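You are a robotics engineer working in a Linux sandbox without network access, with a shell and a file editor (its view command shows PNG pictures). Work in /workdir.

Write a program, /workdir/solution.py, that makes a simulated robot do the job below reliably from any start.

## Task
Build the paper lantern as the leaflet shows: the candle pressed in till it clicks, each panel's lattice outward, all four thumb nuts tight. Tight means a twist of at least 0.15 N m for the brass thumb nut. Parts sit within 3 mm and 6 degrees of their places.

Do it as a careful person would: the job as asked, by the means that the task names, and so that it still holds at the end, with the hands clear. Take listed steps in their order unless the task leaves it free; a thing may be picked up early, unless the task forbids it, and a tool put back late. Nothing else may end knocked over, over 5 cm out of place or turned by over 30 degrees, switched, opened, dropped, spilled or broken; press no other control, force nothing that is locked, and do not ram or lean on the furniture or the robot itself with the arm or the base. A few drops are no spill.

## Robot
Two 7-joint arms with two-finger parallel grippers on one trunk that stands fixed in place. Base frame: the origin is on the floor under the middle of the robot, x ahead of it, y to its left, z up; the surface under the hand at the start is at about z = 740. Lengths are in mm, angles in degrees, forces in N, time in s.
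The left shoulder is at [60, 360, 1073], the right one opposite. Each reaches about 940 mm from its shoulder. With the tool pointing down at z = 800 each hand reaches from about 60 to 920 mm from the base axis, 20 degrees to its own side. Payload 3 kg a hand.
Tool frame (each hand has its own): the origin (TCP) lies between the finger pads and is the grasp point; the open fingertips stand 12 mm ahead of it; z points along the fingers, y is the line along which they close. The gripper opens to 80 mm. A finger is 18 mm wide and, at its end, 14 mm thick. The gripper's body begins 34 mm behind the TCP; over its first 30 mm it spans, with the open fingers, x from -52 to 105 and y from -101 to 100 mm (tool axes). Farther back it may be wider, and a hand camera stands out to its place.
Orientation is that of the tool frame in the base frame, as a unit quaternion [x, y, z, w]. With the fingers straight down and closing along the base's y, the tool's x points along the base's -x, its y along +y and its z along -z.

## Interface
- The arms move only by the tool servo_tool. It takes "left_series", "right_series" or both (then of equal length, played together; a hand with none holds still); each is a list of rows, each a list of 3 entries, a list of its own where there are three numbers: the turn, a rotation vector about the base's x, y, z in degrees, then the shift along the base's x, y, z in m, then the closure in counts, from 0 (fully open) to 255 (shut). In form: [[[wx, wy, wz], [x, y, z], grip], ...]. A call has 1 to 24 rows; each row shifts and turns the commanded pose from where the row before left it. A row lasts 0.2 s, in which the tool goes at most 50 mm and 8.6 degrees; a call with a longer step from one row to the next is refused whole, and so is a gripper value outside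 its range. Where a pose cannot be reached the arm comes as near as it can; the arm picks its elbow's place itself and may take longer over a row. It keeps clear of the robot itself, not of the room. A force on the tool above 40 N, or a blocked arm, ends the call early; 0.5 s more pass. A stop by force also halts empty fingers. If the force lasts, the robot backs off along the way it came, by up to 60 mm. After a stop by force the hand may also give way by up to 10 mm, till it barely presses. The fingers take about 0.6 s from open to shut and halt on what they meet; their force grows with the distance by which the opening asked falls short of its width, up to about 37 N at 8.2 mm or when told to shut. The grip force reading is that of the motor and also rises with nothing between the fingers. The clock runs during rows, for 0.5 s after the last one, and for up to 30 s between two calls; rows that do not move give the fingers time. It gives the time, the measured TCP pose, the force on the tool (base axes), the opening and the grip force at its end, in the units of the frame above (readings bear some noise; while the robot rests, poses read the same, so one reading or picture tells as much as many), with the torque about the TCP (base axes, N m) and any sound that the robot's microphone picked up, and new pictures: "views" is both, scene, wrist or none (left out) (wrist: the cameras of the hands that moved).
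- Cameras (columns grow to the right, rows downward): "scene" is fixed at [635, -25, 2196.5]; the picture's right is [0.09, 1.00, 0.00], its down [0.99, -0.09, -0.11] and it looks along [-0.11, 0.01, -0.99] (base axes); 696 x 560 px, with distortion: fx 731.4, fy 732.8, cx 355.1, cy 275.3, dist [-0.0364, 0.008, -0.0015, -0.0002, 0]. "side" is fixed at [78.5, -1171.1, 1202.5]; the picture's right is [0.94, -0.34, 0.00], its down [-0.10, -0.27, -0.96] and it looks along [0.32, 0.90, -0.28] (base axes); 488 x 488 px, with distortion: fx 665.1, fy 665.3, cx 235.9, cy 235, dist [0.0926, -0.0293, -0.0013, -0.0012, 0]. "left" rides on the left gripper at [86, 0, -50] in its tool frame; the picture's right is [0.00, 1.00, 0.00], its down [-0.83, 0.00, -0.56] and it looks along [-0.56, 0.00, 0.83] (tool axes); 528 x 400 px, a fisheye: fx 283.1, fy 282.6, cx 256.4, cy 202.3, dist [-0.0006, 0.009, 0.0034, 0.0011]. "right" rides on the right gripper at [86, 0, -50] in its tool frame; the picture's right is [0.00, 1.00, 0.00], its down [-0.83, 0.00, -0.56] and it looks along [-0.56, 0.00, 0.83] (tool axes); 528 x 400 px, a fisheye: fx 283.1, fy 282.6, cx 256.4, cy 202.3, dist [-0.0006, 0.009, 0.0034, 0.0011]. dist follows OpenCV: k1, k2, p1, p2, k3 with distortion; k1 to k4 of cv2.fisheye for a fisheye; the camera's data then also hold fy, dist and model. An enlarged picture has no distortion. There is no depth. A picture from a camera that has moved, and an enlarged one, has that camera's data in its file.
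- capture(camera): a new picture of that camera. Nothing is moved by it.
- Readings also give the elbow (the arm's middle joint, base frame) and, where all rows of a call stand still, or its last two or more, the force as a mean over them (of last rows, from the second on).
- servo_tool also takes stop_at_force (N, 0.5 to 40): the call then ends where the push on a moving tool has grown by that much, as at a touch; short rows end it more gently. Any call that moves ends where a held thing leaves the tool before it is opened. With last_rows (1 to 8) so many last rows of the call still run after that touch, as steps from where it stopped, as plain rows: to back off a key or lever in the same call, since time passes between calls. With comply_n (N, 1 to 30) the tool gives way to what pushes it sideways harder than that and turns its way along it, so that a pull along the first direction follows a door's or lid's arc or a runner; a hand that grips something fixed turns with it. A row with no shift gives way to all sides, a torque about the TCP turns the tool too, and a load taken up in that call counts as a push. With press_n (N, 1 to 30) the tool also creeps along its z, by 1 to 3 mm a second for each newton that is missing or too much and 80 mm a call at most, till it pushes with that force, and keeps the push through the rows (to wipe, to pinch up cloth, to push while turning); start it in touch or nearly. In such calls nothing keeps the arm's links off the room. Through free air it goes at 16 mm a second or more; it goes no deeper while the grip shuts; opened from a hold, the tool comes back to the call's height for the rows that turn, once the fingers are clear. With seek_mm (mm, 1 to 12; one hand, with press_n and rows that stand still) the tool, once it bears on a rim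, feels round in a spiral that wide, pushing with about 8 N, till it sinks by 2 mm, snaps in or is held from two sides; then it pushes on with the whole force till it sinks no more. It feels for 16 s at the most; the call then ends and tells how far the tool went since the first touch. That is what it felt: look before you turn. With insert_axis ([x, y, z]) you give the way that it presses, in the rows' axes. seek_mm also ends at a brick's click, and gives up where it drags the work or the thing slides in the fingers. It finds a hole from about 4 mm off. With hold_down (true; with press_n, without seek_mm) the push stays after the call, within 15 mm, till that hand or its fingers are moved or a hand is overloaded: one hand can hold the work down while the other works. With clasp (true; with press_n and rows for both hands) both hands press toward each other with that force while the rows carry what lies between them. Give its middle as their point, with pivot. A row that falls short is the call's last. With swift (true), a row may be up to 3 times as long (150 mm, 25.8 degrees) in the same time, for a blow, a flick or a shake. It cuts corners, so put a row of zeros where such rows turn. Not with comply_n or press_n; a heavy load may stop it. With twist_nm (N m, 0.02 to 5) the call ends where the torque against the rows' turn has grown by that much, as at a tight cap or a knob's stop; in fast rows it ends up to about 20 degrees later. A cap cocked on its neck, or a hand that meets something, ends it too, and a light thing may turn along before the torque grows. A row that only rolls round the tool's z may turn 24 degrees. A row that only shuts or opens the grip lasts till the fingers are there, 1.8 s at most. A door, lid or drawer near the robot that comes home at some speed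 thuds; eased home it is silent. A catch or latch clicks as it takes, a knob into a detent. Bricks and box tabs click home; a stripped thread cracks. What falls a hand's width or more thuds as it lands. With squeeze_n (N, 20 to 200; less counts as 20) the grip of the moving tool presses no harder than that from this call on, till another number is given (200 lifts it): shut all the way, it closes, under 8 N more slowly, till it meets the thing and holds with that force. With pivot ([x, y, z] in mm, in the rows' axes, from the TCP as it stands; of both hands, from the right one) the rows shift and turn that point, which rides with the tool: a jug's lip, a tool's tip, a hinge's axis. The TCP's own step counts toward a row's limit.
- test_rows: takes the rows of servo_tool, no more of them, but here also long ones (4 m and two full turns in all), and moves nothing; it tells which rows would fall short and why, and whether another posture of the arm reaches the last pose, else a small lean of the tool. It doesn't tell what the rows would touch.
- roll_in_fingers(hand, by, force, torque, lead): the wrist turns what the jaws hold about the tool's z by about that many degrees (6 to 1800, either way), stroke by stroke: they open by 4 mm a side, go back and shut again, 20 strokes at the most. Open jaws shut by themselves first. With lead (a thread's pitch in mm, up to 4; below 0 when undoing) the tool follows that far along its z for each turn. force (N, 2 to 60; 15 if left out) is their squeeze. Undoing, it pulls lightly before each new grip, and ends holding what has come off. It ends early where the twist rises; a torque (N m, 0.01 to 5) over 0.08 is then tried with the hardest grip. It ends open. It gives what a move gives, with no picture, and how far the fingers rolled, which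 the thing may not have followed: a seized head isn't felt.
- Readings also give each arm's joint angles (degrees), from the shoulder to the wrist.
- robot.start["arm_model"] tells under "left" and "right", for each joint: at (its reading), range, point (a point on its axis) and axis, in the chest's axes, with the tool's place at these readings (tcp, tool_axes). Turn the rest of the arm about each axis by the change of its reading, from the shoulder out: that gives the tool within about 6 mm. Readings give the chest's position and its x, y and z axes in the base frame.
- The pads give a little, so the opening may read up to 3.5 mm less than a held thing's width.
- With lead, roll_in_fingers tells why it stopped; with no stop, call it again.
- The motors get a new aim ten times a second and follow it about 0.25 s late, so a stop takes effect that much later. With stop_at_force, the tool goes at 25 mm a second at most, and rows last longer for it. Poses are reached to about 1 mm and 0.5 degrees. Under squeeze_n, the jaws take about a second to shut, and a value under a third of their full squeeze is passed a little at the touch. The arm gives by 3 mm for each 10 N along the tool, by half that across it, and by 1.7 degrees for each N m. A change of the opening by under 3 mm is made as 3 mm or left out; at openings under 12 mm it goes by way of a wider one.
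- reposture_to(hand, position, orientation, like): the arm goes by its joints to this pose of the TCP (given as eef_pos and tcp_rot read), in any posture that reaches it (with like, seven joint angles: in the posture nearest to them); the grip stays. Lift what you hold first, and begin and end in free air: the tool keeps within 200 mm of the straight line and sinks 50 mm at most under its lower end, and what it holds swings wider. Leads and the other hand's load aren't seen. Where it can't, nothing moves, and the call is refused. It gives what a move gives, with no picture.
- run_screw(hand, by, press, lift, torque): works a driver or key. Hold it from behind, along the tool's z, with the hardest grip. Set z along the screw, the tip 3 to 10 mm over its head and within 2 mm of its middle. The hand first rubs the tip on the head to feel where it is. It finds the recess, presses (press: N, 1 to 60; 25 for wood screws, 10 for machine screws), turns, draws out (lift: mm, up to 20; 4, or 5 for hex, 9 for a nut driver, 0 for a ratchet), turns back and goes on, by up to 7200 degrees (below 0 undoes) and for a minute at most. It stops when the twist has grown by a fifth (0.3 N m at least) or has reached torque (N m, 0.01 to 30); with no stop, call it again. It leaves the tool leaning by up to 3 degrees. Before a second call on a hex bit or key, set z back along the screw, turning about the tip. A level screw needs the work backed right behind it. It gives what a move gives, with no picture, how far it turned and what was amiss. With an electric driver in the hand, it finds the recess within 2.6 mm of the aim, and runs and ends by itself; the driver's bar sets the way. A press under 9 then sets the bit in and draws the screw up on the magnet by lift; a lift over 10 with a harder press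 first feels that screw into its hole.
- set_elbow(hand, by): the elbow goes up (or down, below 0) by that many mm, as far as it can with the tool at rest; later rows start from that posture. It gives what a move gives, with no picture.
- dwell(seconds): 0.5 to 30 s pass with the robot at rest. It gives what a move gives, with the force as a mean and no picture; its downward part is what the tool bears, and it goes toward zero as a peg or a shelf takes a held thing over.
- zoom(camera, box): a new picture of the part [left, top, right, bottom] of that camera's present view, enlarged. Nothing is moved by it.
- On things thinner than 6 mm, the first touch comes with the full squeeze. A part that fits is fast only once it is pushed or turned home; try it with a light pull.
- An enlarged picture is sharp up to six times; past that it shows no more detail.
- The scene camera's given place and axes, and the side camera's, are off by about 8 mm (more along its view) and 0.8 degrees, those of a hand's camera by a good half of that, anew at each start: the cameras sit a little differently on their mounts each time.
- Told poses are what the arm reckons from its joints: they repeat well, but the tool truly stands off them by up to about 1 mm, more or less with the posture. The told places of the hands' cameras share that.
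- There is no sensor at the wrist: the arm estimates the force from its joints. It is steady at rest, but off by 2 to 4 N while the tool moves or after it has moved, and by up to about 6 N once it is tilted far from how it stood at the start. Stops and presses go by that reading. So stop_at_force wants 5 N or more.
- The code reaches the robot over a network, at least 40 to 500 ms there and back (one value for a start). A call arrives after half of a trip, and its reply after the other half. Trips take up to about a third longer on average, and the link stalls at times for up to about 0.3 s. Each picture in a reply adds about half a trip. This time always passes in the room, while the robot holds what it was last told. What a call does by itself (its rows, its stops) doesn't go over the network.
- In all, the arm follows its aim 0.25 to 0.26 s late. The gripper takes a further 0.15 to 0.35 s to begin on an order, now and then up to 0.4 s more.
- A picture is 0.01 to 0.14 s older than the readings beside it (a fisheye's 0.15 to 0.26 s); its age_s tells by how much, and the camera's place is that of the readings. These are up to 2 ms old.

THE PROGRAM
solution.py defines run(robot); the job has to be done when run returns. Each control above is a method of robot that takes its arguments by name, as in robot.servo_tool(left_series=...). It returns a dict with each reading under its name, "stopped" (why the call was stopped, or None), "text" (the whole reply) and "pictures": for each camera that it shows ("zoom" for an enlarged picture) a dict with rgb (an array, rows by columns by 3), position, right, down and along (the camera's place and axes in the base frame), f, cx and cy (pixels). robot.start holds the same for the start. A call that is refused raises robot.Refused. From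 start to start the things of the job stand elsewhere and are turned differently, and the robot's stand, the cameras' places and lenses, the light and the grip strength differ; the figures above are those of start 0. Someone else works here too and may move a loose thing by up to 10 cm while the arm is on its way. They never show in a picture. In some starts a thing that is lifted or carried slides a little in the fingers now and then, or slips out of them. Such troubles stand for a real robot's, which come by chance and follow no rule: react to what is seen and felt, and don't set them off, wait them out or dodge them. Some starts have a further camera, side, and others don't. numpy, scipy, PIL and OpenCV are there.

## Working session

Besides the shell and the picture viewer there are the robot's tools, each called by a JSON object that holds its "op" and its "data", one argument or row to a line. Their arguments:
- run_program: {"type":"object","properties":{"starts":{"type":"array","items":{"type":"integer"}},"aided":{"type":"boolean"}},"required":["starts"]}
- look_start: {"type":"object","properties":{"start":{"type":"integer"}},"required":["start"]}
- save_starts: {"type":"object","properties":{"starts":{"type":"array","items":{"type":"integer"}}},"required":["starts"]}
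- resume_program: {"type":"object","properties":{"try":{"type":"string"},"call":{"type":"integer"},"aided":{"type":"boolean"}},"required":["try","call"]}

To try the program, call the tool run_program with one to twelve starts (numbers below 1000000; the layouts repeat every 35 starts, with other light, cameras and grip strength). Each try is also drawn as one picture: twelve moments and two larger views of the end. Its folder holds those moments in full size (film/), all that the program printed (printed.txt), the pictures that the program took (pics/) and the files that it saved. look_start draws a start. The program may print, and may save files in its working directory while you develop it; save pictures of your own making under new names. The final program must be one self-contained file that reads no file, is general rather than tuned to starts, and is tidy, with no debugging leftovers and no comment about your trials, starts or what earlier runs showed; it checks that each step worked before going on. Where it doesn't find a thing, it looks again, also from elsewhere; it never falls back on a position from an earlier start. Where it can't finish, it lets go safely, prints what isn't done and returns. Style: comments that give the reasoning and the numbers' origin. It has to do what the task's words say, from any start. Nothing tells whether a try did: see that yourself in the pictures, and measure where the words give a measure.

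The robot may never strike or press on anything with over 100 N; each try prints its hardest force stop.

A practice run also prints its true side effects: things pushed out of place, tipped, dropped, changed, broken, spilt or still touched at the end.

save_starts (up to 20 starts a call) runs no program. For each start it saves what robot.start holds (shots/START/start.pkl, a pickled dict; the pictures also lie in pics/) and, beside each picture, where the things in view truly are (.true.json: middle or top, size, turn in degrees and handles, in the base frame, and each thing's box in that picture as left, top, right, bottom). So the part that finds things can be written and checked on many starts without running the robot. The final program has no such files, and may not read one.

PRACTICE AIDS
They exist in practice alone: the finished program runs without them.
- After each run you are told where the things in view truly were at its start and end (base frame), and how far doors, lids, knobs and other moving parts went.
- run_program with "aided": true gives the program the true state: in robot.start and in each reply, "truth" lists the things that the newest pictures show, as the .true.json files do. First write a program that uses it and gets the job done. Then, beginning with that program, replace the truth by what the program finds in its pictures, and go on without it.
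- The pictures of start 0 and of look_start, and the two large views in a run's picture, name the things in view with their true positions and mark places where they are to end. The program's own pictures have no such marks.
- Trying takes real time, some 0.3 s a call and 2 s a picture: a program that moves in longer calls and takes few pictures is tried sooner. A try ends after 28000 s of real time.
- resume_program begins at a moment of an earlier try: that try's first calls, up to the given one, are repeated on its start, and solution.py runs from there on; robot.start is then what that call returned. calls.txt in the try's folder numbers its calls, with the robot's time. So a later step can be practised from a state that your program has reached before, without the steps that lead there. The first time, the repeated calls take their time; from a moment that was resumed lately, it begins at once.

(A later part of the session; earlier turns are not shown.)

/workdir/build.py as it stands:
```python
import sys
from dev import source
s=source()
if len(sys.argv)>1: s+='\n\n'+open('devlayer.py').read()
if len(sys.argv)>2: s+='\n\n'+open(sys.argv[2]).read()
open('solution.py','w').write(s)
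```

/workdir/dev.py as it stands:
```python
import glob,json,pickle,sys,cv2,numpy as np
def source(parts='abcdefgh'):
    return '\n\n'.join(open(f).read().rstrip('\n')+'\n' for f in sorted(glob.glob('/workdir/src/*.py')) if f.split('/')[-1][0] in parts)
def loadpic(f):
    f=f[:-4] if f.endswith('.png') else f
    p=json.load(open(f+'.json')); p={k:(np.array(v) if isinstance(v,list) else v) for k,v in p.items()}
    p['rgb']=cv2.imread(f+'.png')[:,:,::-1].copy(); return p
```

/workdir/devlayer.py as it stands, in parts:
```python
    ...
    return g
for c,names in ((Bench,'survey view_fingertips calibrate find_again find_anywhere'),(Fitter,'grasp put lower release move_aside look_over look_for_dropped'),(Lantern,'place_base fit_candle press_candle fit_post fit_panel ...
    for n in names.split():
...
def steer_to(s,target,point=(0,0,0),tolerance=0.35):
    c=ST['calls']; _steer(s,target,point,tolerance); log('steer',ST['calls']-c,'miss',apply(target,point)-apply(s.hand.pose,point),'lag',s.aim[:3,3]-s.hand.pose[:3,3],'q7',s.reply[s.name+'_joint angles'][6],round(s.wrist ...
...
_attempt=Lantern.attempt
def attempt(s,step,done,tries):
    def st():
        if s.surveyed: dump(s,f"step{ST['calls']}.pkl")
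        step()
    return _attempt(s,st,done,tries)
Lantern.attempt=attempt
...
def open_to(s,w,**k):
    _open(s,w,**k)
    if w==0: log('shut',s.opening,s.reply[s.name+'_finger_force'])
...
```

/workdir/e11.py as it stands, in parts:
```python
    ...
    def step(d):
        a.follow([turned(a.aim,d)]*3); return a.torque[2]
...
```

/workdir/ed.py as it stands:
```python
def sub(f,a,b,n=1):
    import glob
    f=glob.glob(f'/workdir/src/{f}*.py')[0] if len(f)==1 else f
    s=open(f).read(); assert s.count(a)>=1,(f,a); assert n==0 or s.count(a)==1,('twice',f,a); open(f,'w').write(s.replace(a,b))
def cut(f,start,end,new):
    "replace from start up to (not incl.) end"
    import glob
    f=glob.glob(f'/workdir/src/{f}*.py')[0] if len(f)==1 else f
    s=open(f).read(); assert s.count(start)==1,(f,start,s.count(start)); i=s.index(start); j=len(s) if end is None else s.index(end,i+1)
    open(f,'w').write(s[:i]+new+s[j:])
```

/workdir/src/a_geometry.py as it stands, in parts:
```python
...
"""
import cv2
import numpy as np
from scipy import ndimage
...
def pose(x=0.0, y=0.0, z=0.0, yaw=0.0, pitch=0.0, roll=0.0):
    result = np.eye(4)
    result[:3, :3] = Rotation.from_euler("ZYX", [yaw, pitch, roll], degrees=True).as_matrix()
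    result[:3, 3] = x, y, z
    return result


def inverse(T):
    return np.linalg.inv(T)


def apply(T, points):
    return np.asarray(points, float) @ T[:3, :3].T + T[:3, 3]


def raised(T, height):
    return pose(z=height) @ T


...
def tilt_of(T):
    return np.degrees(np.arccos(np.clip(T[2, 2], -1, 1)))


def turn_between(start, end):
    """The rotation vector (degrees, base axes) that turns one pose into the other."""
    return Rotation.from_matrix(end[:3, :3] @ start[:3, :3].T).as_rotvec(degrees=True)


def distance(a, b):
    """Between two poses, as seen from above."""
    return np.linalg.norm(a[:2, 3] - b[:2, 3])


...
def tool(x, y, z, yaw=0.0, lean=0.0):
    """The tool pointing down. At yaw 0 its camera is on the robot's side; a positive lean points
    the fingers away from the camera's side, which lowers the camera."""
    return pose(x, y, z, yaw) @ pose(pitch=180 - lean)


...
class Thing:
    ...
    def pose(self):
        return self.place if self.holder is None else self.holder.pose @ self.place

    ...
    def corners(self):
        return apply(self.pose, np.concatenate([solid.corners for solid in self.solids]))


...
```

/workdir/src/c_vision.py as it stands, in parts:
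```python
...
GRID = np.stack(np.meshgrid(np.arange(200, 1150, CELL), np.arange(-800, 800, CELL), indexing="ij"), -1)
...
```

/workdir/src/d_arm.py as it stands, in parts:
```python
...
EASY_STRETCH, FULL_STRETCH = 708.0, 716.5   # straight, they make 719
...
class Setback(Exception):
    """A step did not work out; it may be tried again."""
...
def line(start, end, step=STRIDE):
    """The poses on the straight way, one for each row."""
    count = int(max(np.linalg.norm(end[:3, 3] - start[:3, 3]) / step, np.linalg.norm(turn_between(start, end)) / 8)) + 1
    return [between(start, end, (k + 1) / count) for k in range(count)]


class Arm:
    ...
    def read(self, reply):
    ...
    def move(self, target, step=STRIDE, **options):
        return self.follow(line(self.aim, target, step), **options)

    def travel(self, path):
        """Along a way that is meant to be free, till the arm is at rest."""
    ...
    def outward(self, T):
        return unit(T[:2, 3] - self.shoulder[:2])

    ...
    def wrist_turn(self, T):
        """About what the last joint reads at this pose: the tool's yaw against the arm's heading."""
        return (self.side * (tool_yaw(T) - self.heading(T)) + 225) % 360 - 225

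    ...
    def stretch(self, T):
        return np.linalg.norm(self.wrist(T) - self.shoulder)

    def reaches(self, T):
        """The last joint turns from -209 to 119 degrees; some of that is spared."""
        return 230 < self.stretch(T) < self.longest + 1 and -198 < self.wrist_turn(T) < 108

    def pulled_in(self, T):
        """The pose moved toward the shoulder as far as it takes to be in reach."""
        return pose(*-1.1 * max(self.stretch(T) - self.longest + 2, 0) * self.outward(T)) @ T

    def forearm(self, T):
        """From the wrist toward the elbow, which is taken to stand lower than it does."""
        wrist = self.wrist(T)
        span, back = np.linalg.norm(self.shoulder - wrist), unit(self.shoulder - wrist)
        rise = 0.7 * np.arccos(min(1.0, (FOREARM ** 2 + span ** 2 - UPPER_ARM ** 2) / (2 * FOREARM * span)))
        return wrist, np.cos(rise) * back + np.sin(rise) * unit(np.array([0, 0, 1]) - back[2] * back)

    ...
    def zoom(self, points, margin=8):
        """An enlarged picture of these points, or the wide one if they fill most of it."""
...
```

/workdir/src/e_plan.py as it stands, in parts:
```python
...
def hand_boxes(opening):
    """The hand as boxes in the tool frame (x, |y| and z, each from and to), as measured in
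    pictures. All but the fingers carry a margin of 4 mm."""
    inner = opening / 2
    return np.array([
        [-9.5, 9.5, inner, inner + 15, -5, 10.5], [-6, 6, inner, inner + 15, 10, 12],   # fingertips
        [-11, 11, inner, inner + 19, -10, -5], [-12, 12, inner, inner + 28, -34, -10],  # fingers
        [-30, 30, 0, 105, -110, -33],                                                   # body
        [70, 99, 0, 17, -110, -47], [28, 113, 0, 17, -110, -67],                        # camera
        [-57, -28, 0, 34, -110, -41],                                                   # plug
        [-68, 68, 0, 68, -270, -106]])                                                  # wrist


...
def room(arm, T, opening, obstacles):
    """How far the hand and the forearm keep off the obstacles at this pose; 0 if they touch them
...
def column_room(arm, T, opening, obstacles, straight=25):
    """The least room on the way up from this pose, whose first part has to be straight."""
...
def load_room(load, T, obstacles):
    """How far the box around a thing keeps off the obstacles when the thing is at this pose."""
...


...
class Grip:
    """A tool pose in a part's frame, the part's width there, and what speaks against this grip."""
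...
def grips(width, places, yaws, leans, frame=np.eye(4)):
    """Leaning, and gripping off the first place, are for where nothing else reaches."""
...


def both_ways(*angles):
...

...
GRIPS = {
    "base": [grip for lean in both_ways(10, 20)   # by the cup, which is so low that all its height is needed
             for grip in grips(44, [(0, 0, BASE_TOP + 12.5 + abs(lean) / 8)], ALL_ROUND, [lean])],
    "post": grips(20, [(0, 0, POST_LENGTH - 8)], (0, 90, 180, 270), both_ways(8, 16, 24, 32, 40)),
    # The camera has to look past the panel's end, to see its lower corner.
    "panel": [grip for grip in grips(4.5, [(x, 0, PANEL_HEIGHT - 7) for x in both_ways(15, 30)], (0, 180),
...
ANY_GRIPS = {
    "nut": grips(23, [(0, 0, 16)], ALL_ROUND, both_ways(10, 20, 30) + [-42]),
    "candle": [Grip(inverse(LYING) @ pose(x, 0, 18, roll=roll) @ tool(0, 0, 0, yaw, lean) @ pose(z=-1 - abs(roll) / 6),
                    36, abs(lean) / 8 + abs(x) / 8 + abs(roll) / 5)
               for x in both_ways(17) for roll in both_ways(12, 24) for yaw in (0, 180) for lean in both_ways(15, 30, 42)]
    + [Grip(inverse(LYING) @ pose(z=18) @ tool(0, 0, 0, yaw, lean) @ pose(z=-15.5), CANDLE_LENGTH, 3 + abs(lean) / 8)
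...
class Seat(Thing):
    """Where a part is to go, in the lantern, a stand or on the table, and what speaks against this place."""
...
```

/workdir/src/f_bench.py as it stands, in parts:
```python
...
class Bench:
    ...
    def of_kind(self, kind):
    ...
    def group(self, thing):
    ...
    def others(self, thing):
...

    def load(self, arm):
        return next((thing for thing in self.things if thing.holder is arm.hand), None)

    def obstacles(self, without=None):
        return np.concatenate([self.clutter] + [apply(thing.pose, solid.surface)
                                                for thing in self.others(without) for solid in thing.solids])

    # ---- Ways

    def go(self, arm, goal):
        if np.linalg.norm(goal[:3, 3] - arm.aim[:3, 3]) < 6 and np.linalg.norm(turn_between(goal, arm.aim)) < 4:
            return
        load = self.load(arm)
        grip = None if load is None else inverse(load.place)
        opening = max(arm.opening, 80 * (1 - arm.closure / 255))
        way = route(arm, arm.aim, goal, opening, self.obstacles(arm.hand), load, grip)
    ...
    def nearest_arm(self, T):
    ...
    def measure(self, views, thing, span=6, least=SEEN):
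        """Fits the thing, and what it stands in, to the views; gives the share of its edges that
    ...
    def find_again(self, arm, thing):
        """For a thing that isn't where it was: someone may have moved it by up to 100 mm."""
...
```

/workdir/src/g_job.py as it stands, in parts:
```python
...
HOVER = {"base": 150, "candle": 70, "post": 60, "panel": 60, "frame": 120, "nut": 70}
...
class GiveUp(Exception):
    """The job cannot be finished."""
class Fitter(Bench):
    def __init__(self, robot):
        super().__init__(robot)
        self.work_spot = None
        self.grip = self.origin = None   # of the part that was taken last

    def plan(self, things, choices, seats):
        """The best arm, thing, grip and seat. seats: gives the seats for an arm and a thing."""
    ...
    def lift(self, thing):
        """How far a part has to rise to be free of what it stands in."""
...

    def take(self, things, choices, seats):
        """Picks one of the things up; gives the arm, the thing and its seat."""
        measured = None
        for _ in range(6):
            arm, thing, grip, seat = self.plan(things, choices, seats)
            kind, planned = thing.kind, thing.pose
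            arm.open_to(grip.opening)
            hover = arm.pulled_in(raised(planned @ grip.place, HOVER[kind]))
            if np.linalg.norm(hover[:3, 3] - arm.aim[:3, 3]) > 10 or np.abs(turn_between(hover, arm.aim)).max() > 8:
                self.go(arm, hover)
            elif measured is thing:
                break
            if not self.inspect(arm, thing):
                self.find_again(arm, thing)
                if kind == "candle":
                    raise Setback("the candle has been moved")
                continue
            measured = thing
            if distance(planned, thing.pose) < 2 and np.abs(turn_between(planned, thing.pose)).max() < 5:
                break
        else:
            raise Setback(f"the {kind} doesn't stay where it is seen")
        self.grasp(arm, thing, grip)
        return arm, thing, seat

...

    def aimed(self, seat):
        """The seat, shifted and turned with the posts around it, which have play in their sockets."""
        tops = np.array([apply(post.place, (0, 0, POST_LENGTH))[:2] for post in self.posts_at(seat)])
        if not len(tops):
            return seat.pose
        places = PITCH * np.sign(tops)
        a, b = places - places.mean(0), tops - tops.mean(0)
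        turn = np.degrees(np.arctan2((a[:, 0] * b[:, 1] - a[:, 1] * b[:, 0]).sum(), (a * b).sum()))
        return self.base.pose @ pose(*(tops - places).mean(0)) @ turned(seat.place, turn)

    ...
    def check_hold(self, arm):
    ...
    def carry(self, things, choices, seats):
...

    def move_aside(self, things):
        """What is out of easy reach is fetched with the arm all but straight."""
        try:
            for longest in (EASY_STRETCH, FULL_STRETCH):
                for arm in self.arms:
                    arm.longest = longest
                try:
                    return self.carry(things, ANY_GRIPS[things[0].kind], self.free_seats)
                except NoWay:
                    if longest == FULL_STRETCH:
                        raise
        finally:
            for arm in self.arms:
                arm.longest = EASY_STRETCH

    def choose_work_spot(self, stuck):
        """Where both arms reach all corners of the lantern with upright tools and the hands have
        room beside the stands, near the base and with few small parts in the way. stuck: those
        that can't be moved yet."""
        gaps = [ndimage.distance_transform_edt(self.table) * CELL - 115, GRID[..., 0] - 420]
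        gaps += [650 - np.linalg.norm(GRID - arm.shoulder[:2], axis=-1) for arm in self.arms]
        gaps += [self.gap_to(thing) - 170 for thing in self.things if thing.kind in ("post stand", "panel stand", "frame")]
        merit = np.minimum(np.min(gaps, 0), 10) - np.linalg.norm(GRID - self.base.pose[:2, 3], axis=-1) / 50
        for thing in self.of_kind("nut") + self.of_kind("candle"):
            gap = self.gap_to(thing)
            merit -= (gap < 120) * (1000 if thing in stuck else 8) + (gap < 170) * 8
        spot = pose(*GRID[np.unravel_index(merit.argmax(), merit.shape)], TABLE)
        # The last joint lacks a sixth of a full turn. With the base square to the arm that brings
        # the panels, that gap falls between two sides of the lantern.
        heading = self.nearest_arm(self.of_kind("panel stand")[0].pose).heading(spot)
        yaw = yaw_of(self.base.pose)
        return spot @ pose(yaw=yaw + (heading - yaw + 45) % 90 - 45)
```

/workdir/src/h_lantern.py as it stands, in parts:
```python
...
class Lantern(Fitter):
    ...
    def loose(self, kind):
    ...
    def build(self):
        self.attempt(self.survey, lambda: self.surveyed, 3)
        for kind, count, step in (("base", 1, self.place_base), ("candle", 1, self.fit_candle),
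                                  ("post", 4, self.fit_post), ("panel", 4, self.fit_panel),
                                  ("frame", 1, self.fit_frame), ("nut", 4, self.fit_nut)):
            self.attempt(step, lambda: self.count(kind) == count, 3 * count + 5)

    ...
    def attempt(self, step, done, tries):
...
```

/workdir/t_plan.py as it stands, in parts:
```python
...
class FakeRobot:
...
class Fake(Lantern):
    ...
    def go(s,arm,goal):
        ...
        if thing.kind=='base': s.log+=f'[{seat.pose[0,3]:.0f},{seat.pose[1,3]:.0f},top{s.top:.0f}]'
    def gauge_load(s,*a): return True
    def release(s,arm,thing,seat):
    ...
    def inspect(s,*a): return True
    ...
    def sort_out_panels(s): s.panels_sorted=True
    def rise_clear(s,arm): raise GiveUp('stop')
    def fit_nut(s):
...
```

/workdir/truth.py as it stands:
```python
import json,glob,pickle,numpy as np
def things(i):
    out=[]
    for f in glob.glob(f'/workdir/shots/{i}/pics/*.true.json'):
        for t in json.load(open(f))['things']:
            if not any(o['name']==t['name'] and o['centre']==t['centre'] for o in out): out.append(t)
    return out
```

View /workdir/m.png

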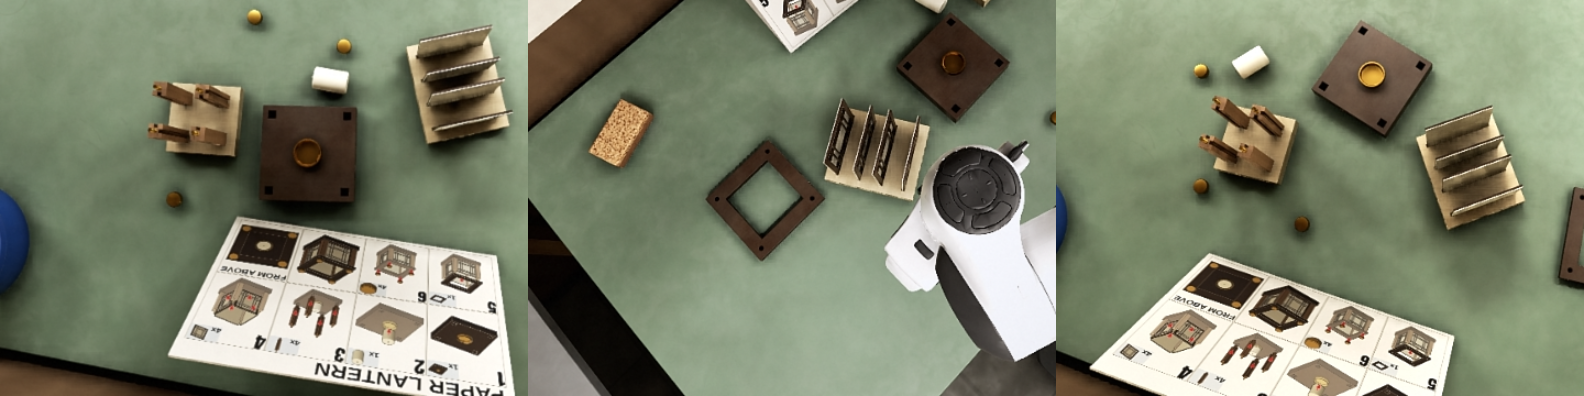

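```bash
cd /workdir; python3 - <<'EOF'
from ed import *
sub('/workdir/t_plan.py',"    def rise_clear(s,arm): raise GiveUp('stop')","""    def attempt(s,step,done,tries):
        for _ in range(tries):
            step()
            if done(): return
        raise GiveUp('again')""")
EOF
python3 t_d2.py 16 25 28 2>&1 | cut -c1-420; python3 - <<'EOF'
from truth import things
for t in things(25): print(t['name'],t['centre'],t['yaw'])
EOF
```

```text
16 nut [ 921. -165.  748.] yaw -131 [('base', array([450.,  10.]), 138), ('post stand', array([ 787., -141.]), 6), ('panel stand', array([664., 253.]), -68)]
 dist 882.8057543990071 head 12.76111516253001
 by stretch [array([ 715., -186.,    0.,   23.]), array([ 715., -171.,    0.,   23.]), array([ 718., -201.,    0.,   23.]), array([ 719., -156.,    0.,   23.]), array([ 727., -186.,    0.,   23.]), array([727.,  -6.,   0.,  23.]), array([ 727., -216.,    0.,   23.]), array([ 727., -171.,    2.,   23.])]
 with room [array([ 727., -171.,    2.,   23.]), array([731., -21.,   2.,  23.]), array([ 740., -216.,    2.,   23.]), array([740., -36.,   2.,  23.]), array([ 745., -186.,    8.,   23.]), array([745.,  -6.,   0.,  23.]), array([ 746., -171.,   10.,   23.]), array([ 749., -201.,    7.,   23.])]
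25 candle [ 840. -101.  758.] yaw 13 [('base', array([455.,  85.]), 55), ('post stand', array([ 819., -215.]), 6), ('panel stand', array([697., 184.]), -59)]
 dist 821.8765114054544 head 18.554371622005224
 by stretch [array([ 636., -175.,    0.,   36.]), array([636.,   5.,   0.,  36.]), array([ 637., -175.,    0.,   36.]), array([637.,   5.,   0.,  36.]), array([ 639., -174.,    0.,   36.]), array([639.,   6.,   0.,  36.]), array([639.,   5.,   0.,  36.]), array([ 639., -175.,    0.,   36.])]
 with room [array([748.,  96.,  29.,  55.]), array([760., -84.,  14.,  55.]), array([760.,  96.,  34.,  55.]), array([ 871., -175.,    6.,   36.]), array([871.,   5.,   6.,  36.]), array([901.,   5.,   2.,  36.]), array([918.,   5.,   7.,  36.])]
28 nut [888. -67. 748.] yaw -129 [('base', array([550., -45.]), -40), ('post stand', array([ 790., -188.]), 6), ('panel stand', array([714., 166.]), -52)]
 dist 878.3125867252501 head 19.487075687485955
 by stretch [array([ 710., -182.,    0.,   23.]), array([ 711., -167.,    0.,   23.]), array([ 712., -197.,    0.,   23.]), array([ 717., -152.,    0.,   23.]), array([ 719., -212.,    0.,   23.]), array([ 722., -182.,    0.,   23.]), array([722.,  -2.,   0.,  23.]), array([ 724., -167.,    0.,   23.])]
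 with room [array([745., 133.,   2.,  23.]), array([759., 133.,   3.,  23.]), array([763., -62.,   3.,  23.]), array([763., 118.,   3.,  23.]), array([771., -62.,  10.,  23.]), array([771., 118.,   9.,  23.]), array([776., -47.,   2.,  23.]), array([776., 133.,   2.,  23.])]
lantern base [714.0, -30.0, 760.0] 92.0
lantern post [786.0, -188.0, 835.0] 6.0
paper panel [644.0, 151.0, 812.0] -59.0
lantern post [792.0, -248.0, 835.0] -84.0
paper panel [682.0, 174.0, 812.0] -59.0
lantern post [852.0, -242.0, 835.0] 96.0
paper panel [712.0, 193.0, 812.0] -59.0
lantern post [846.0, -182.0, 835.0] -174.0
paper panel [750.0, 216.0, 812.0] -59.0
lantern top frame [783.0, 381.0, 747.0] 90.0
candle [840.0, -101.0, 758.0] -167.0
brass thumb nut [545.0, -256.0, 748.0] 176.0
brass thumb nut [661.0, -382.0, 748.0] 65.0
brass thumb nut [787.0, -362.0, 748.0] 31.0
brass thumb nut [510.0, -93.0, 748.0] 40.0
panel stand [697.0, 184.0, 753.0] -59.0
```

```bash
cd /workdir; python3 - <<'EOF'
from truth import things
import numpy as np,pickle
for i in (0,1,2,3,4):
    a,b=things(i),things(i+35)
    print(i,[ (x['centre'],y['centre']) for x,y in zip(a,b)][9:11], pickle.load(open(f'shots/{i}/start.pkl','rb'))['chest position'],pickle.load(open(f'shots/{i+35}/start.pkl','rb'))['chest position'])
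R=[]
for i in range(35):
    for t in things(i):
        d=min(np.hypot(t['centre'][0]-60,t['centre'][1]-s*360) for s in(1,-1))
        if d>835: R.append((round(d),i,t['name'][-6:]))
print(sorted(R)[::-1])
EOF
```

```text
0 [([440.0, 354.0, 747.0], [440.0, 354.0, 747.0]), ([461.0, -413.0, 758.0], [461.0, -413.0, 758.0])] [-0.0, 0.0, 1073.0] [-0.1, -0.1, 1073.1]
1 [([470.0, 338.0, 747.0], [470.0, 338.0, 747.0]), ([667.0, -292.0, 758.0], [667.0, -292.0, 758.0])] [0.1, 0.1, 1073.1] [0.1, 0.1, 1072.9]
2 [([613.0, 446.0, 747.0], [613.0, 446.0, 747.0]), ([588.0, -229.0, 758.0], [588.0, -229.0, 758.0])] [-0.0, 0.1, 1073.0] [0.0, 0.1, 1073.0]
3 [([567.0, 322.0, 747.0], [567.0, 322.0, 747.0]), ([738.0, -418.0, 758.0], [738.0, -418.0, 758.0])] [0.2, 0.1, 1073.0] [0.0, -0.1, 1073.2]
4 [([661.0, 407.0, 747.0], [661.0, 407.0, 747.0]), ([569.0, -352.0, 758.0], [569.0, -352.0, 758.0])] [-0.1, 0.1, 1073.0] [-0.1, 0.1, 1073.0]
[(883, 16, 'mb nut'), (881, 34, 'n post'), (878, 28, 'mb nut'), (870, 31, 'mb nut'), (869, 3, 'mb nut'), (868, 18, 'candle'), (851, 31, 'n post'), (850, 34, 'n post'), (849, 9, 'mb nut'), (847, 5, 'mb nut'), (845, 14, 'mb nut')]
```

```bash
cd /workdir; cat > /tmp/e.py <<'EOF'
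from ed import *
sub('e','''        [-30, 30, 0, 105, -110, -33],                                                   # body
''','''        [-21, 21, 0, 105, -110, -33], [-30, 30, 0, 105, -110, -43],                     # body
''')
sub('e','''    "nut": grips(23, [(0, 0, 16)], ALL_ROUND, both_ways(10, 20, 30) + [-42]),
''','''    "nut": grips(23, [(0, 0, 16)], ALL_ROUND, both_ways(10, 20, 30))
    + [Grip(pose(yaw=yaw) @ tool(-7 * np.sign(lean), 0, 17, 0, lean), 23, abs(lean) / 8 + 1)   # with the very tips
       for yaw in ALL_ROUND for lean in (30, -30, -36, -42)],
''')
cut('g','    def take(self','    def aimed(','''    def approach(self, things, choices, seats):
        """Brings a hand over one of the things, till the picture from there agrees with the plan."""
        measured = None
        for _ in range(6):
            arm, thing, grip, seat = self.plan(things, choices, seats)
            kind, planned = thing.kind, thing.pose
            arm.open_to(grip.opening)
            hover = arm.pulled_in(raised(planned @ grip.place, HOVER[kind]))
            if np.linalg.norm(hover[:3, 3] - arm.aim[:3, 3]) > 10 or np.abs(turn_between(hover, arm.aim)).max() > 8:
                self.go(arm, hover)
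            elif measured is thing:
                return arm, thing, grip, seat
            if not self.inspect(arm, thing):
                self.find_again(arm, thing)
                if kind == "candle":   # its wick has to be looked for anew
                    raise Setback("the candle has been moved")
                continue
            measured = thing
            if distance(planned, thing.pose) < 2 and np.abs(turn_between(planned, thing.pose)).max() < 5:
                return arm, thing, grip, seat
        raise Setback(f"the {kind} doesn't stay where it is seen")

    def grasp(self, arm, thing, grip):
        """Shuts the fingers on a part; gives the way out. One in a slot is approached and drawn
        along its own lean, or it would drag its stand."""
        kind, target = thing.kind, thing.pose @ grip.place
        axis = thing.pose[:3, 2] if thing.holder else np.array([0.0, 0.0, 1.0])
        arm.steer_to(pose(*22 * axis) @ target, tolerance=0.7)
        if HOVER[kind] > 100 and not self.measure([arm.zoom(thing.corners())], thing, 3, 0.3):
            raise Setback(f"the {kind} is no longer where it was measured")
        if arm.move(pose(*target[:3, 3] - arm.hand.pose[:3, 3]) @ arm.aim, 5, stop_at_force=8):
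            raise Setback(f"the fingers met something on their way to the {kind}")
        arm.open_to(0, squeeze_n=25 if kind == "candle" else 200)   # wax is spared the full grip
        if abs(arm.opening - grip.width) > 3.5:
            arm.open_to(grip.opening)
            raise Setback(f"the fingers closed to {arm.opening} mm, not on the {kind}")
        return axis

    def take(self, things, choices, seats):
        """Picks one of the things up; gives the arm, the thing and its seat."""
        arm, thing, grip, seat = self.approach(things, choices, seats)
        target, height = thing.pose @ grip.place, self.lift(thing)
        axis = self.grasp(arm, thing, grip)
        self.grip, self.origin = grip, Seat(thing.home if thing.holder else thing.place, thing.holder)
        # The pads centre the part between them and square it; along them it stays as it stood.
        offset = apply(inverse(target), arm.hand.pose[:3, 3]) * [1, 0, 1]
        thing.holder, thing.place = arm.hand, pose(*-offset) @ inverse(grip.place)
        gripped_at = arm.aim
        arm.travel(line(gripped_at, pose(*height * axis) @ gripped_at, 8))
        if thing.kind != "panel" and not self.gauge_load(arm, thing):
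            self.check_hold(arm)
            arm.move(gripped_at, 5, stop_at_force=6)
            self.release(arm, thing, self.origin)
            raise Setback(f"the {thing.kind} did not lie in the fingers as it should")
        return arm, thing, seat

''')
sub('g','''    def choose_work_spot(self''','''    def access(self, thing):
        """The most room that any grip on the candle or a nut will have when its turn comes."""
        staying = ("post stand", "panel stand") + (("post", "panel", "frame") if thing.kind == "candle" else ())
        obstacles = self.surfaces([other for other in self.things if other.kind in staying])
        arm = self.nearest_arm(thing.pose)
        with self.at_full_stretch():
            return max(column_room(arm, thing.pose @ grip.place, grip.opening, obstacles) for grip in ANY_GRIPS[thing.kind])

    def make_way(self):
        """Where the post stand keeps the hands off a small part, it is slid aside by one of its
        posts: just once, and by less than the 50 mm that it may end out of place."""
        stand, = self.of_kind("post stand")
        cramped = [thing for thing in self.of_kind("candle") + self.of_kind("nut")
                   if distance(thing.pose, stand.pose) < 220 and self.access(thing) < 2]
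        start, neighbours, best = stand.pose, self.obstacles(stand), (2, None)
        for shift in [start[:3, :2] @ step for step in ((40, 0), (-40, 0), (0, 40), (0, -40))] if cramped else []:
            stand.pose = pose(*shift) @ start
            merit = min([load_room(stand, stand.pose, neighbours)] + [self.access(thing) for thing in cramped])
            best = max(best, (merit, shift), key=lambda entry: entry[0])
        stand.pose, shift = start, best[1]
        if shift is not None:
            arm, post, grip, _ = self.approach(self.group(stand)[1:], GRIPS["post"],
                                               lambda arm, post: [Seat(pose(*shift) @ post.pose)])
            self.grasp(arm, post, grip)
            arm.move(pose(*shift) @ arm.aim, 4, stop_at_force=12)
            stand.pose = pose(*shift) @ stand.pose
            arm.open_to(grip.opening)
            self.way_made = True
            self.rise(arm, HOVER["post"])
            if not self.inspect(arm, post):
                self.find_again(arm, stand)
        self.way_made = True

    def choose_work_spot(self''')
cut('g','    def move_aside(self','    def access(self','''    @contextmanager
    def at_full_stretch(self):
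        """What is out of easy reach is fetched with the arm all but straight."""
        for arm in self.arms:
            arm.longest = FULL_STRETCH
        try:
            yield
        finally:
            for arm in self.arms:
                arm.longest = EASY_STRETCH

    def move_aside(self, things):
        try:
            self.carry(things, ANY_GRIPS[things[0].kind], self.free_seats)
        except NoWay:
            with self.at_full_stretch():
                self.carry(things, ANY_GRIPS[things[0].kind], self.free_seats)

''')
sub('g','''        self.work_spot = None
''','''        self.work_spot, self.way_made = None, False
''')
cut('f','    def obstacles(self','    # ---- Ways','''    def surfaces(self, things):
        return np.concatenate([self.clutter] + [apply(thing.pose, solid.surface) for thing in things for solid in thing.solids])

    def obstacles(self, without=None):
        return self.surfaces(self.others(without))

''')
sub('a','import cv2\n','from contextlib import contextmanager\n\nimport cv2\n')
sub('h','''self.surveyed, 3)
''','''self.surveyed, 3)
        self.attempt(self.make_way, lambda: self.way_made, 4)
''')
sub('/workdir/devlayer.py',"'grasp put lower","'make_way grasp put lower")
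sub('/workdir/t_plan.py',"    def gauge_load(","""    def approach(s,things,choices,seats):
        arm,thing,grip,seat=s.plan(things,choices,seats); s.log+=f' SLIDE{seat.pose[:2,3]-thing.pose[:2,3]}{np.round((thing.pose@grip.place)[:3,1],1)}'
        arm.move=lambda *a,**k:None; arm.open_to=lambda *a,**k:None
        return arm,thing,grip,seat
    def grasp(s,*a): pass
    def rise(s,*a): pass
    def gauge_load(""")
EOF
python3 /tmp/e.py; (python3 t_plan.py 330 16 25 3 31 > /tmp/a.txt 2>&1 &  python3 t_plan.py 330 28 18 34 9 14 > /tmp/b.txt 2>&1; wait); cat /tmp/a.txt /tmp/b.txt
```

```text
16  SLIDE[-39.78087581  -4.18113853][-0.1  1.   0. ] l:base*/10[450,10,top894] l:candle* l:candle/45 p p p p P P P P l:frame n n*/10 n l:n*/20 l:n n*/42 n 30s
25  SLIDE[  4.18113853 -39.78087581][-1.  -0.1  0. ] l:base*[455,85,top828] candle*/15 candle/45 p p p/8 p/8 P P P P l:frame l:n n n n 21s
3  l:base*[450,50,top828] n* candle/45 p p p p panel P P P l:frame n n n n*/30 n 23s
31  l:base*[455,-150,top828] candle*ends candle/45 p p/8 p/16 p/24 P P P P l:frame n n l:n n*/30 n 19s
28  l:base*[550,-45,top828] candle* candle/45 p p p p P P P P l:frame n n n*/20 n FAIL 14s
18  l:base*[455,-145,top828] n* candle*/30 candle/45 p p p p/8 P P P P l:frame l:n l:n l:n n*/10 n 29s
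34  l:base*[500,100,top828] l:candle* l:candle/45 p/8 p/16 p/24 p/40 P P P P l:frame n n n*/10 n l:n*/10 l:n 24s
9  l:base*[475,45,top828] candle* candle/45 l:p p l:p p P P P P l:frame n l:n n n*/30 n 19s
14  l:base*[505,100,top828] candle*/15ends candle/45 p p p p P P P P l:frame n n n*/10 n n*/20 n 24s
```

```bash
cd /workdir; python3 - <<'EOF'
from ed import *
sub('g','''            arm, post, grip, _ = self.approach(self.group(stand)[1:], GRIPS["post"],
''','''            # Pushed with a pad's face, the post cannot tip in the fingers.
            facing = [grip for grip in GRIPS["post"] if abs((start @ grip.place)[:2, 1] @ shift) > 30]
            arm, post, grip, _ = self.approach(self.group(stand)[1:], facing,
''')
EOF
grep -n "Thing(\"post\"" src/f*; cat > /tmp/t.py <<'EOF'
import sys; sys.argv=['x','330']
exec(open('t_plan.py').read())
np.set_printoptions(precision=0,suppress=True,linewidth=200)
f=Fake(FakeRobot(28)); f.i=28; f.log=''; f.edge=330
try: f.build()
except (Setback,GiveUp) as e: print(e)
n=f.loose('nut')[0]; print(f.access(n)); a=f.arms[0]
with f.at_full_stretch():
  for g in ANY_GRIPS['nut']:
    T=n.pose@g.place
    if a.reaches(T): print(round(a.stretch(T)),round(a.wrist_turn(T)),round(tilt_of(pose(pitch=180)@T)),[(k,round(room(a,T,g.opening,f.surfaces(f.of_kind(k))),1)) for k in('post stand','frame','nut','post')], a.forearm(T)[0])
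EOF
python3 /tmp/t.py
```

```text
134:        self.add(post_stand, *[Thing("post", pose(30 * i, 30 * j, 28), post_stand) for i, j in CORNERS])
no grip takes the nut to its place
11.242934363703968
717 14 30 [('post stand', np.float64(11.2)), ('frame', 0.0), ('nut', 0.0), ('post', 0.0)] [ 710. -115.  895.]
715 -2 30 [('post stand', np.float64(2.1)), ('frame', 0.0), ('nut', 0.0), ('post', 0.0)] [ 713. -131.  892.]
716 -151 36 [('post stand', np.float64(3.4)), ('frame', 0.0), ('nut', 0.0), ('post', 0.0)] [701. -99. 887.]
711 -151 42 [('post stand', np.float64(0.6)), ('frame', 0.0), ('nut', 0.0), ('post', 0.0)] [ 692. -104.  873.]
717 -166 30 [('post stand', np.float64(11.2)), ('frame', 0.0), ('nut', 0.0), ('post', 0.0)] [ 710. -115.  895.]
709 -166 36 [('post stand', np.float64(6.2)), ('frame', 0.0), ('nut', 0.0), ('post', 0.0)] [ 698. -121.  877.]
704 -166 42 [('post stand', np.float64(1.6)), ('frame', 0.0), ('nut', 0.0), ('post', 0.0)] [ 689. -127.  858.]
715 -182 30 [('post stand', np.float64(2.2)), ('frame', 0.0), ('nut', 0.0), ('post', 0.0)] [ 713. -131.  892.]
707 -182 36 [('post stand', np.float64(0.3)), ('frame', 0.0), ('nut', 0.0), ('post', 0.0)] [ 700. -135.  873.]
703 -182 42 [('post stand', 0.0), ('frame', 0.0), ('nut', 0.0), ('post', 0.0)] [ 690. -138.  852.]
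710 -197 36 [('post stand', 0.0), ('frame', 0.0), ('nut', 0.0), ('post', 0.0)] [ 709. -148.  878.]
705 -197 42 [('post stand', 0.0), ('frame', 0.0), ('nut', 0.0), ('post', 0.0)] [ 698. -148.  861.]
```

```bash
cd /workdir; python3 - <<'EOF'
from ed import *
sub('g','''        merit = np.minimum(np.min(gaps, 0), 10)''','''        for nut in self.of_kind("nut"):   # to fetch a far one, the forearm has to lie low
            arm = self.nearest_arm(nut.pose)
            if distance(nut.pose, pose(*arm.shoulder)) > 840:
                gaps.append(np.abs((GRID - arm.shoulder[:2]) @ (arm.outward(nut.pose)[::-1] * [1, -1])) - 200)
        merit = np.minimum(np.min(gaps, 0), 10)''')
EOF
(python3 t_plan.py 330 $(seq 0 17) > /tmp/a.txt 2>&1 &  python3 t_plan.py 330 $(seq 18 34) > /tmp/b.txt 2>&1; wait); cat /tmp/a.txt /tmp/b.txt | sed 's/,top[0-9]*//; s/ p p p p / /; s/ P P P P / /; s/l:frame/F/; s/candle/c/g; s/base//; s/ [0-9]*s$//' | cut -c1-200
```

```text
0  l:*[480,-10] c/45 F n n n n*/10 n
1  l:*[460,55] c/45 F n n n n*/10 n
2  l:*[450,-10] c/45 F n n n n*/10 n
3  l:*[450,50] n* c/45 panel P P P F n n n n*/30 n
4  l:*[500,75] c/45 F n n n n
5  *[490,-55] c/45 panel P P P F n n*/10 n n*/20 n l:n*/30 l:n
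6  *[455,-10] c/45 l:p p l:p p P panel P P F n n n n
7  l:*[505,45] c/45 p p p p/8 F n n n n(r1.4)
8  l:*[450,155] c/45 l:p p l:p p F n n n*/10 n n*/10 n
9  l:*[475,45] c* c/45 l:p p l:p p F n l:n n n*/30 n
10  l:*[450,-25] l:c* c/45 panel P P P F n n n n
11  l:*[455,-70] c* c/45 panel P panel P F n n n n*/10 n
12  *[455,-95] c*/15ends c/45 panel panel panel panel F n n n*/10 n n*/10 n
13  *[450,-145] c/45 P P panel P F n n(r1.7) n(r0.9) n*/10 n
14  l:*[505,100] c*/15ends c/45 F n n n*/10 n n*/20 n
15  *[470,-115] n* c/45 panel P panel P F n n n n*/10 n
Traceback (most recent call last):
  File "/workdir/t_plan.py", line 61, in <module>
    try: f.build()
         ~~~~~~~^^
  File "<string>", line 1936, in build
  File "/workdir/t_plan.py", line 52, in attempt
    step()
    ~~~~^^
  File "<string>", line 1705, in make_way
ValueError: matmul: Input operand 1 has a mismatch in its core dimension 0, with gufunc signature (n?,k),(k,m?)->(n?,m?) (size 3 is different from 2)
18  l:*[455,-145] n* c*/30 c/45 p p p p/8 F l:n l:n l:n n*/10 n
19  */10[570,-25] l:n* c/45 F l:n n n n*/10 n
20  *[510,-95] c/45 p p p p/8 P P P P/24 F n n n n*/20 n
21  l:*[470,60] c* c/45 F n n n n
22  l:*[465,-40] n* c* c/45 panel P panel P F n n n n
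23  l:*[445,160] c/45 p p p/8 p/8 F n n n n
24  *[485,25] l:c/45 panel P P P F n n n n
Traceback (most recent call last):
  File "/workdir/t_plan.py", line 61, in <module>
    try: f.build()
         ~~~~~~~^^
  File "<string>", line 1936, in build
  File "/workdir/t_plan.py", line 52, in attempt
    step()
    ~~~~^^
  File "<string>", line 1705, in make_way
ValueError: matmul: Input operand 1 has a mismatch in its core dimension 0, with gufunc signature (n?,k),(k,m?)->(n?,m?) (size 3 is different from 2)
```

```bash
cd /workdir; python3 - <<'EOF'
from ed import *
cut('g','''            # Pushed with a pad's face''','''            self.grasp(arm, post, grip)
            arm.move(pose(*shift)''','''            def seats(arm, post):
                return [Seat(pose(*shift) @ post.pose)]

            _, post, *_ = self.approach(self.group(stand)[1:], GRIPS["post"], seats)
            # Pushed with a pad's face, the post cannot tip in the fingers.
            facing = [grip for grip in GRIPS["post"] if abs((post.pose @ grip.place)[:3, 1] @ shift) > 30]
            arm, post, grip, _ = self.approach([post], facing, seats)
''')
EOF
(python3 t_plan.py 330 16 17 25 26 27 28 > /tmp/a.txt 2>&1 &  python3 t_plan.py 330 $(seq 29 34) > /tmp/b.txt 2>&1; wait); cat /tmp/a.txt /tmp/b.txt | sed 's/,top[0-9]*//; s/ p p p p / /; s/ P P P P / /; s/l:frame/F/; s/candle/c/g; s/base//; s/ [0-9]*s$//' | cut -c1-250
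```

```text
16  SLIDE[-39.78087581  -4.18113853][-0.1  1.   0. ] SLIDE[-39.78087581  -4.18113853][-1.  -0.1  0. ] l:*/10[450,10] l:c* l:c/45 F n n*/10 n l:n*/20 l:n n*/42 n
17  l:n* l:n* l:*[470,100] c/45 l:p p p p F n n l:n n
25  SLIDE[  4.18113853 -39.78087581][-1.  -0.1  0. ] SLIDE[  4.18113853 -39.78087581][-0.1  1.   0. ] l:*[455,85] c*/15 c/45 p p p/8 p/8 F l:n n n n
26  n* *[440,-40] c*/15 c/45 l:p p l:p p F n n n n
27  l:*[470,85] l:n* l:c/45 p p p/8 p/16 F n n n(r1.7) n*/10 n
28  l:*[495,20] c* c/45 F n n n*/20 n n*/42(r1.6) n
29  *[450,-150] l:c*/15 l:c/45 p l:p l:p p F l:n n l:n n*/10 n
30  l:*[450,0] n* c/45 panel P P P F n n l:n n*/10 n
31  l:*[455,135] l:n* c*ends c/45 p p/8 p/16 p/24 F n n n*/10 n n*/30 n
32  c* *[540,-35] c/45 P P P P/16 F n n n n*/10 n
33  *[465,-120] c* c/45 F n n n*/10 n n*/10 n
34  l:*[500,100] l:c* l:c/45 p/8 p/16 p/24 p/40 F n n n*/10 n l:n*/10 l:n
```

```bash
cd /workdir; python3 - <<'EOF'
from ed import *
sub('h','''                self.release(arm, thing, self.origin)
            self.rise_clear(arm)
''','''                self.release(arm, thing, self.origin)
            elif arm.closure == 255:
                arm.open_to(min(arm.opening + 14, 80))
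            self.rise_clear(arm)
''')
EOF
python3 build.py; python3 -m pyflakes solution.py; python3 -c "import solution"; python3 build.py dev
```

```text
python3.13: No module named pyflakes
```

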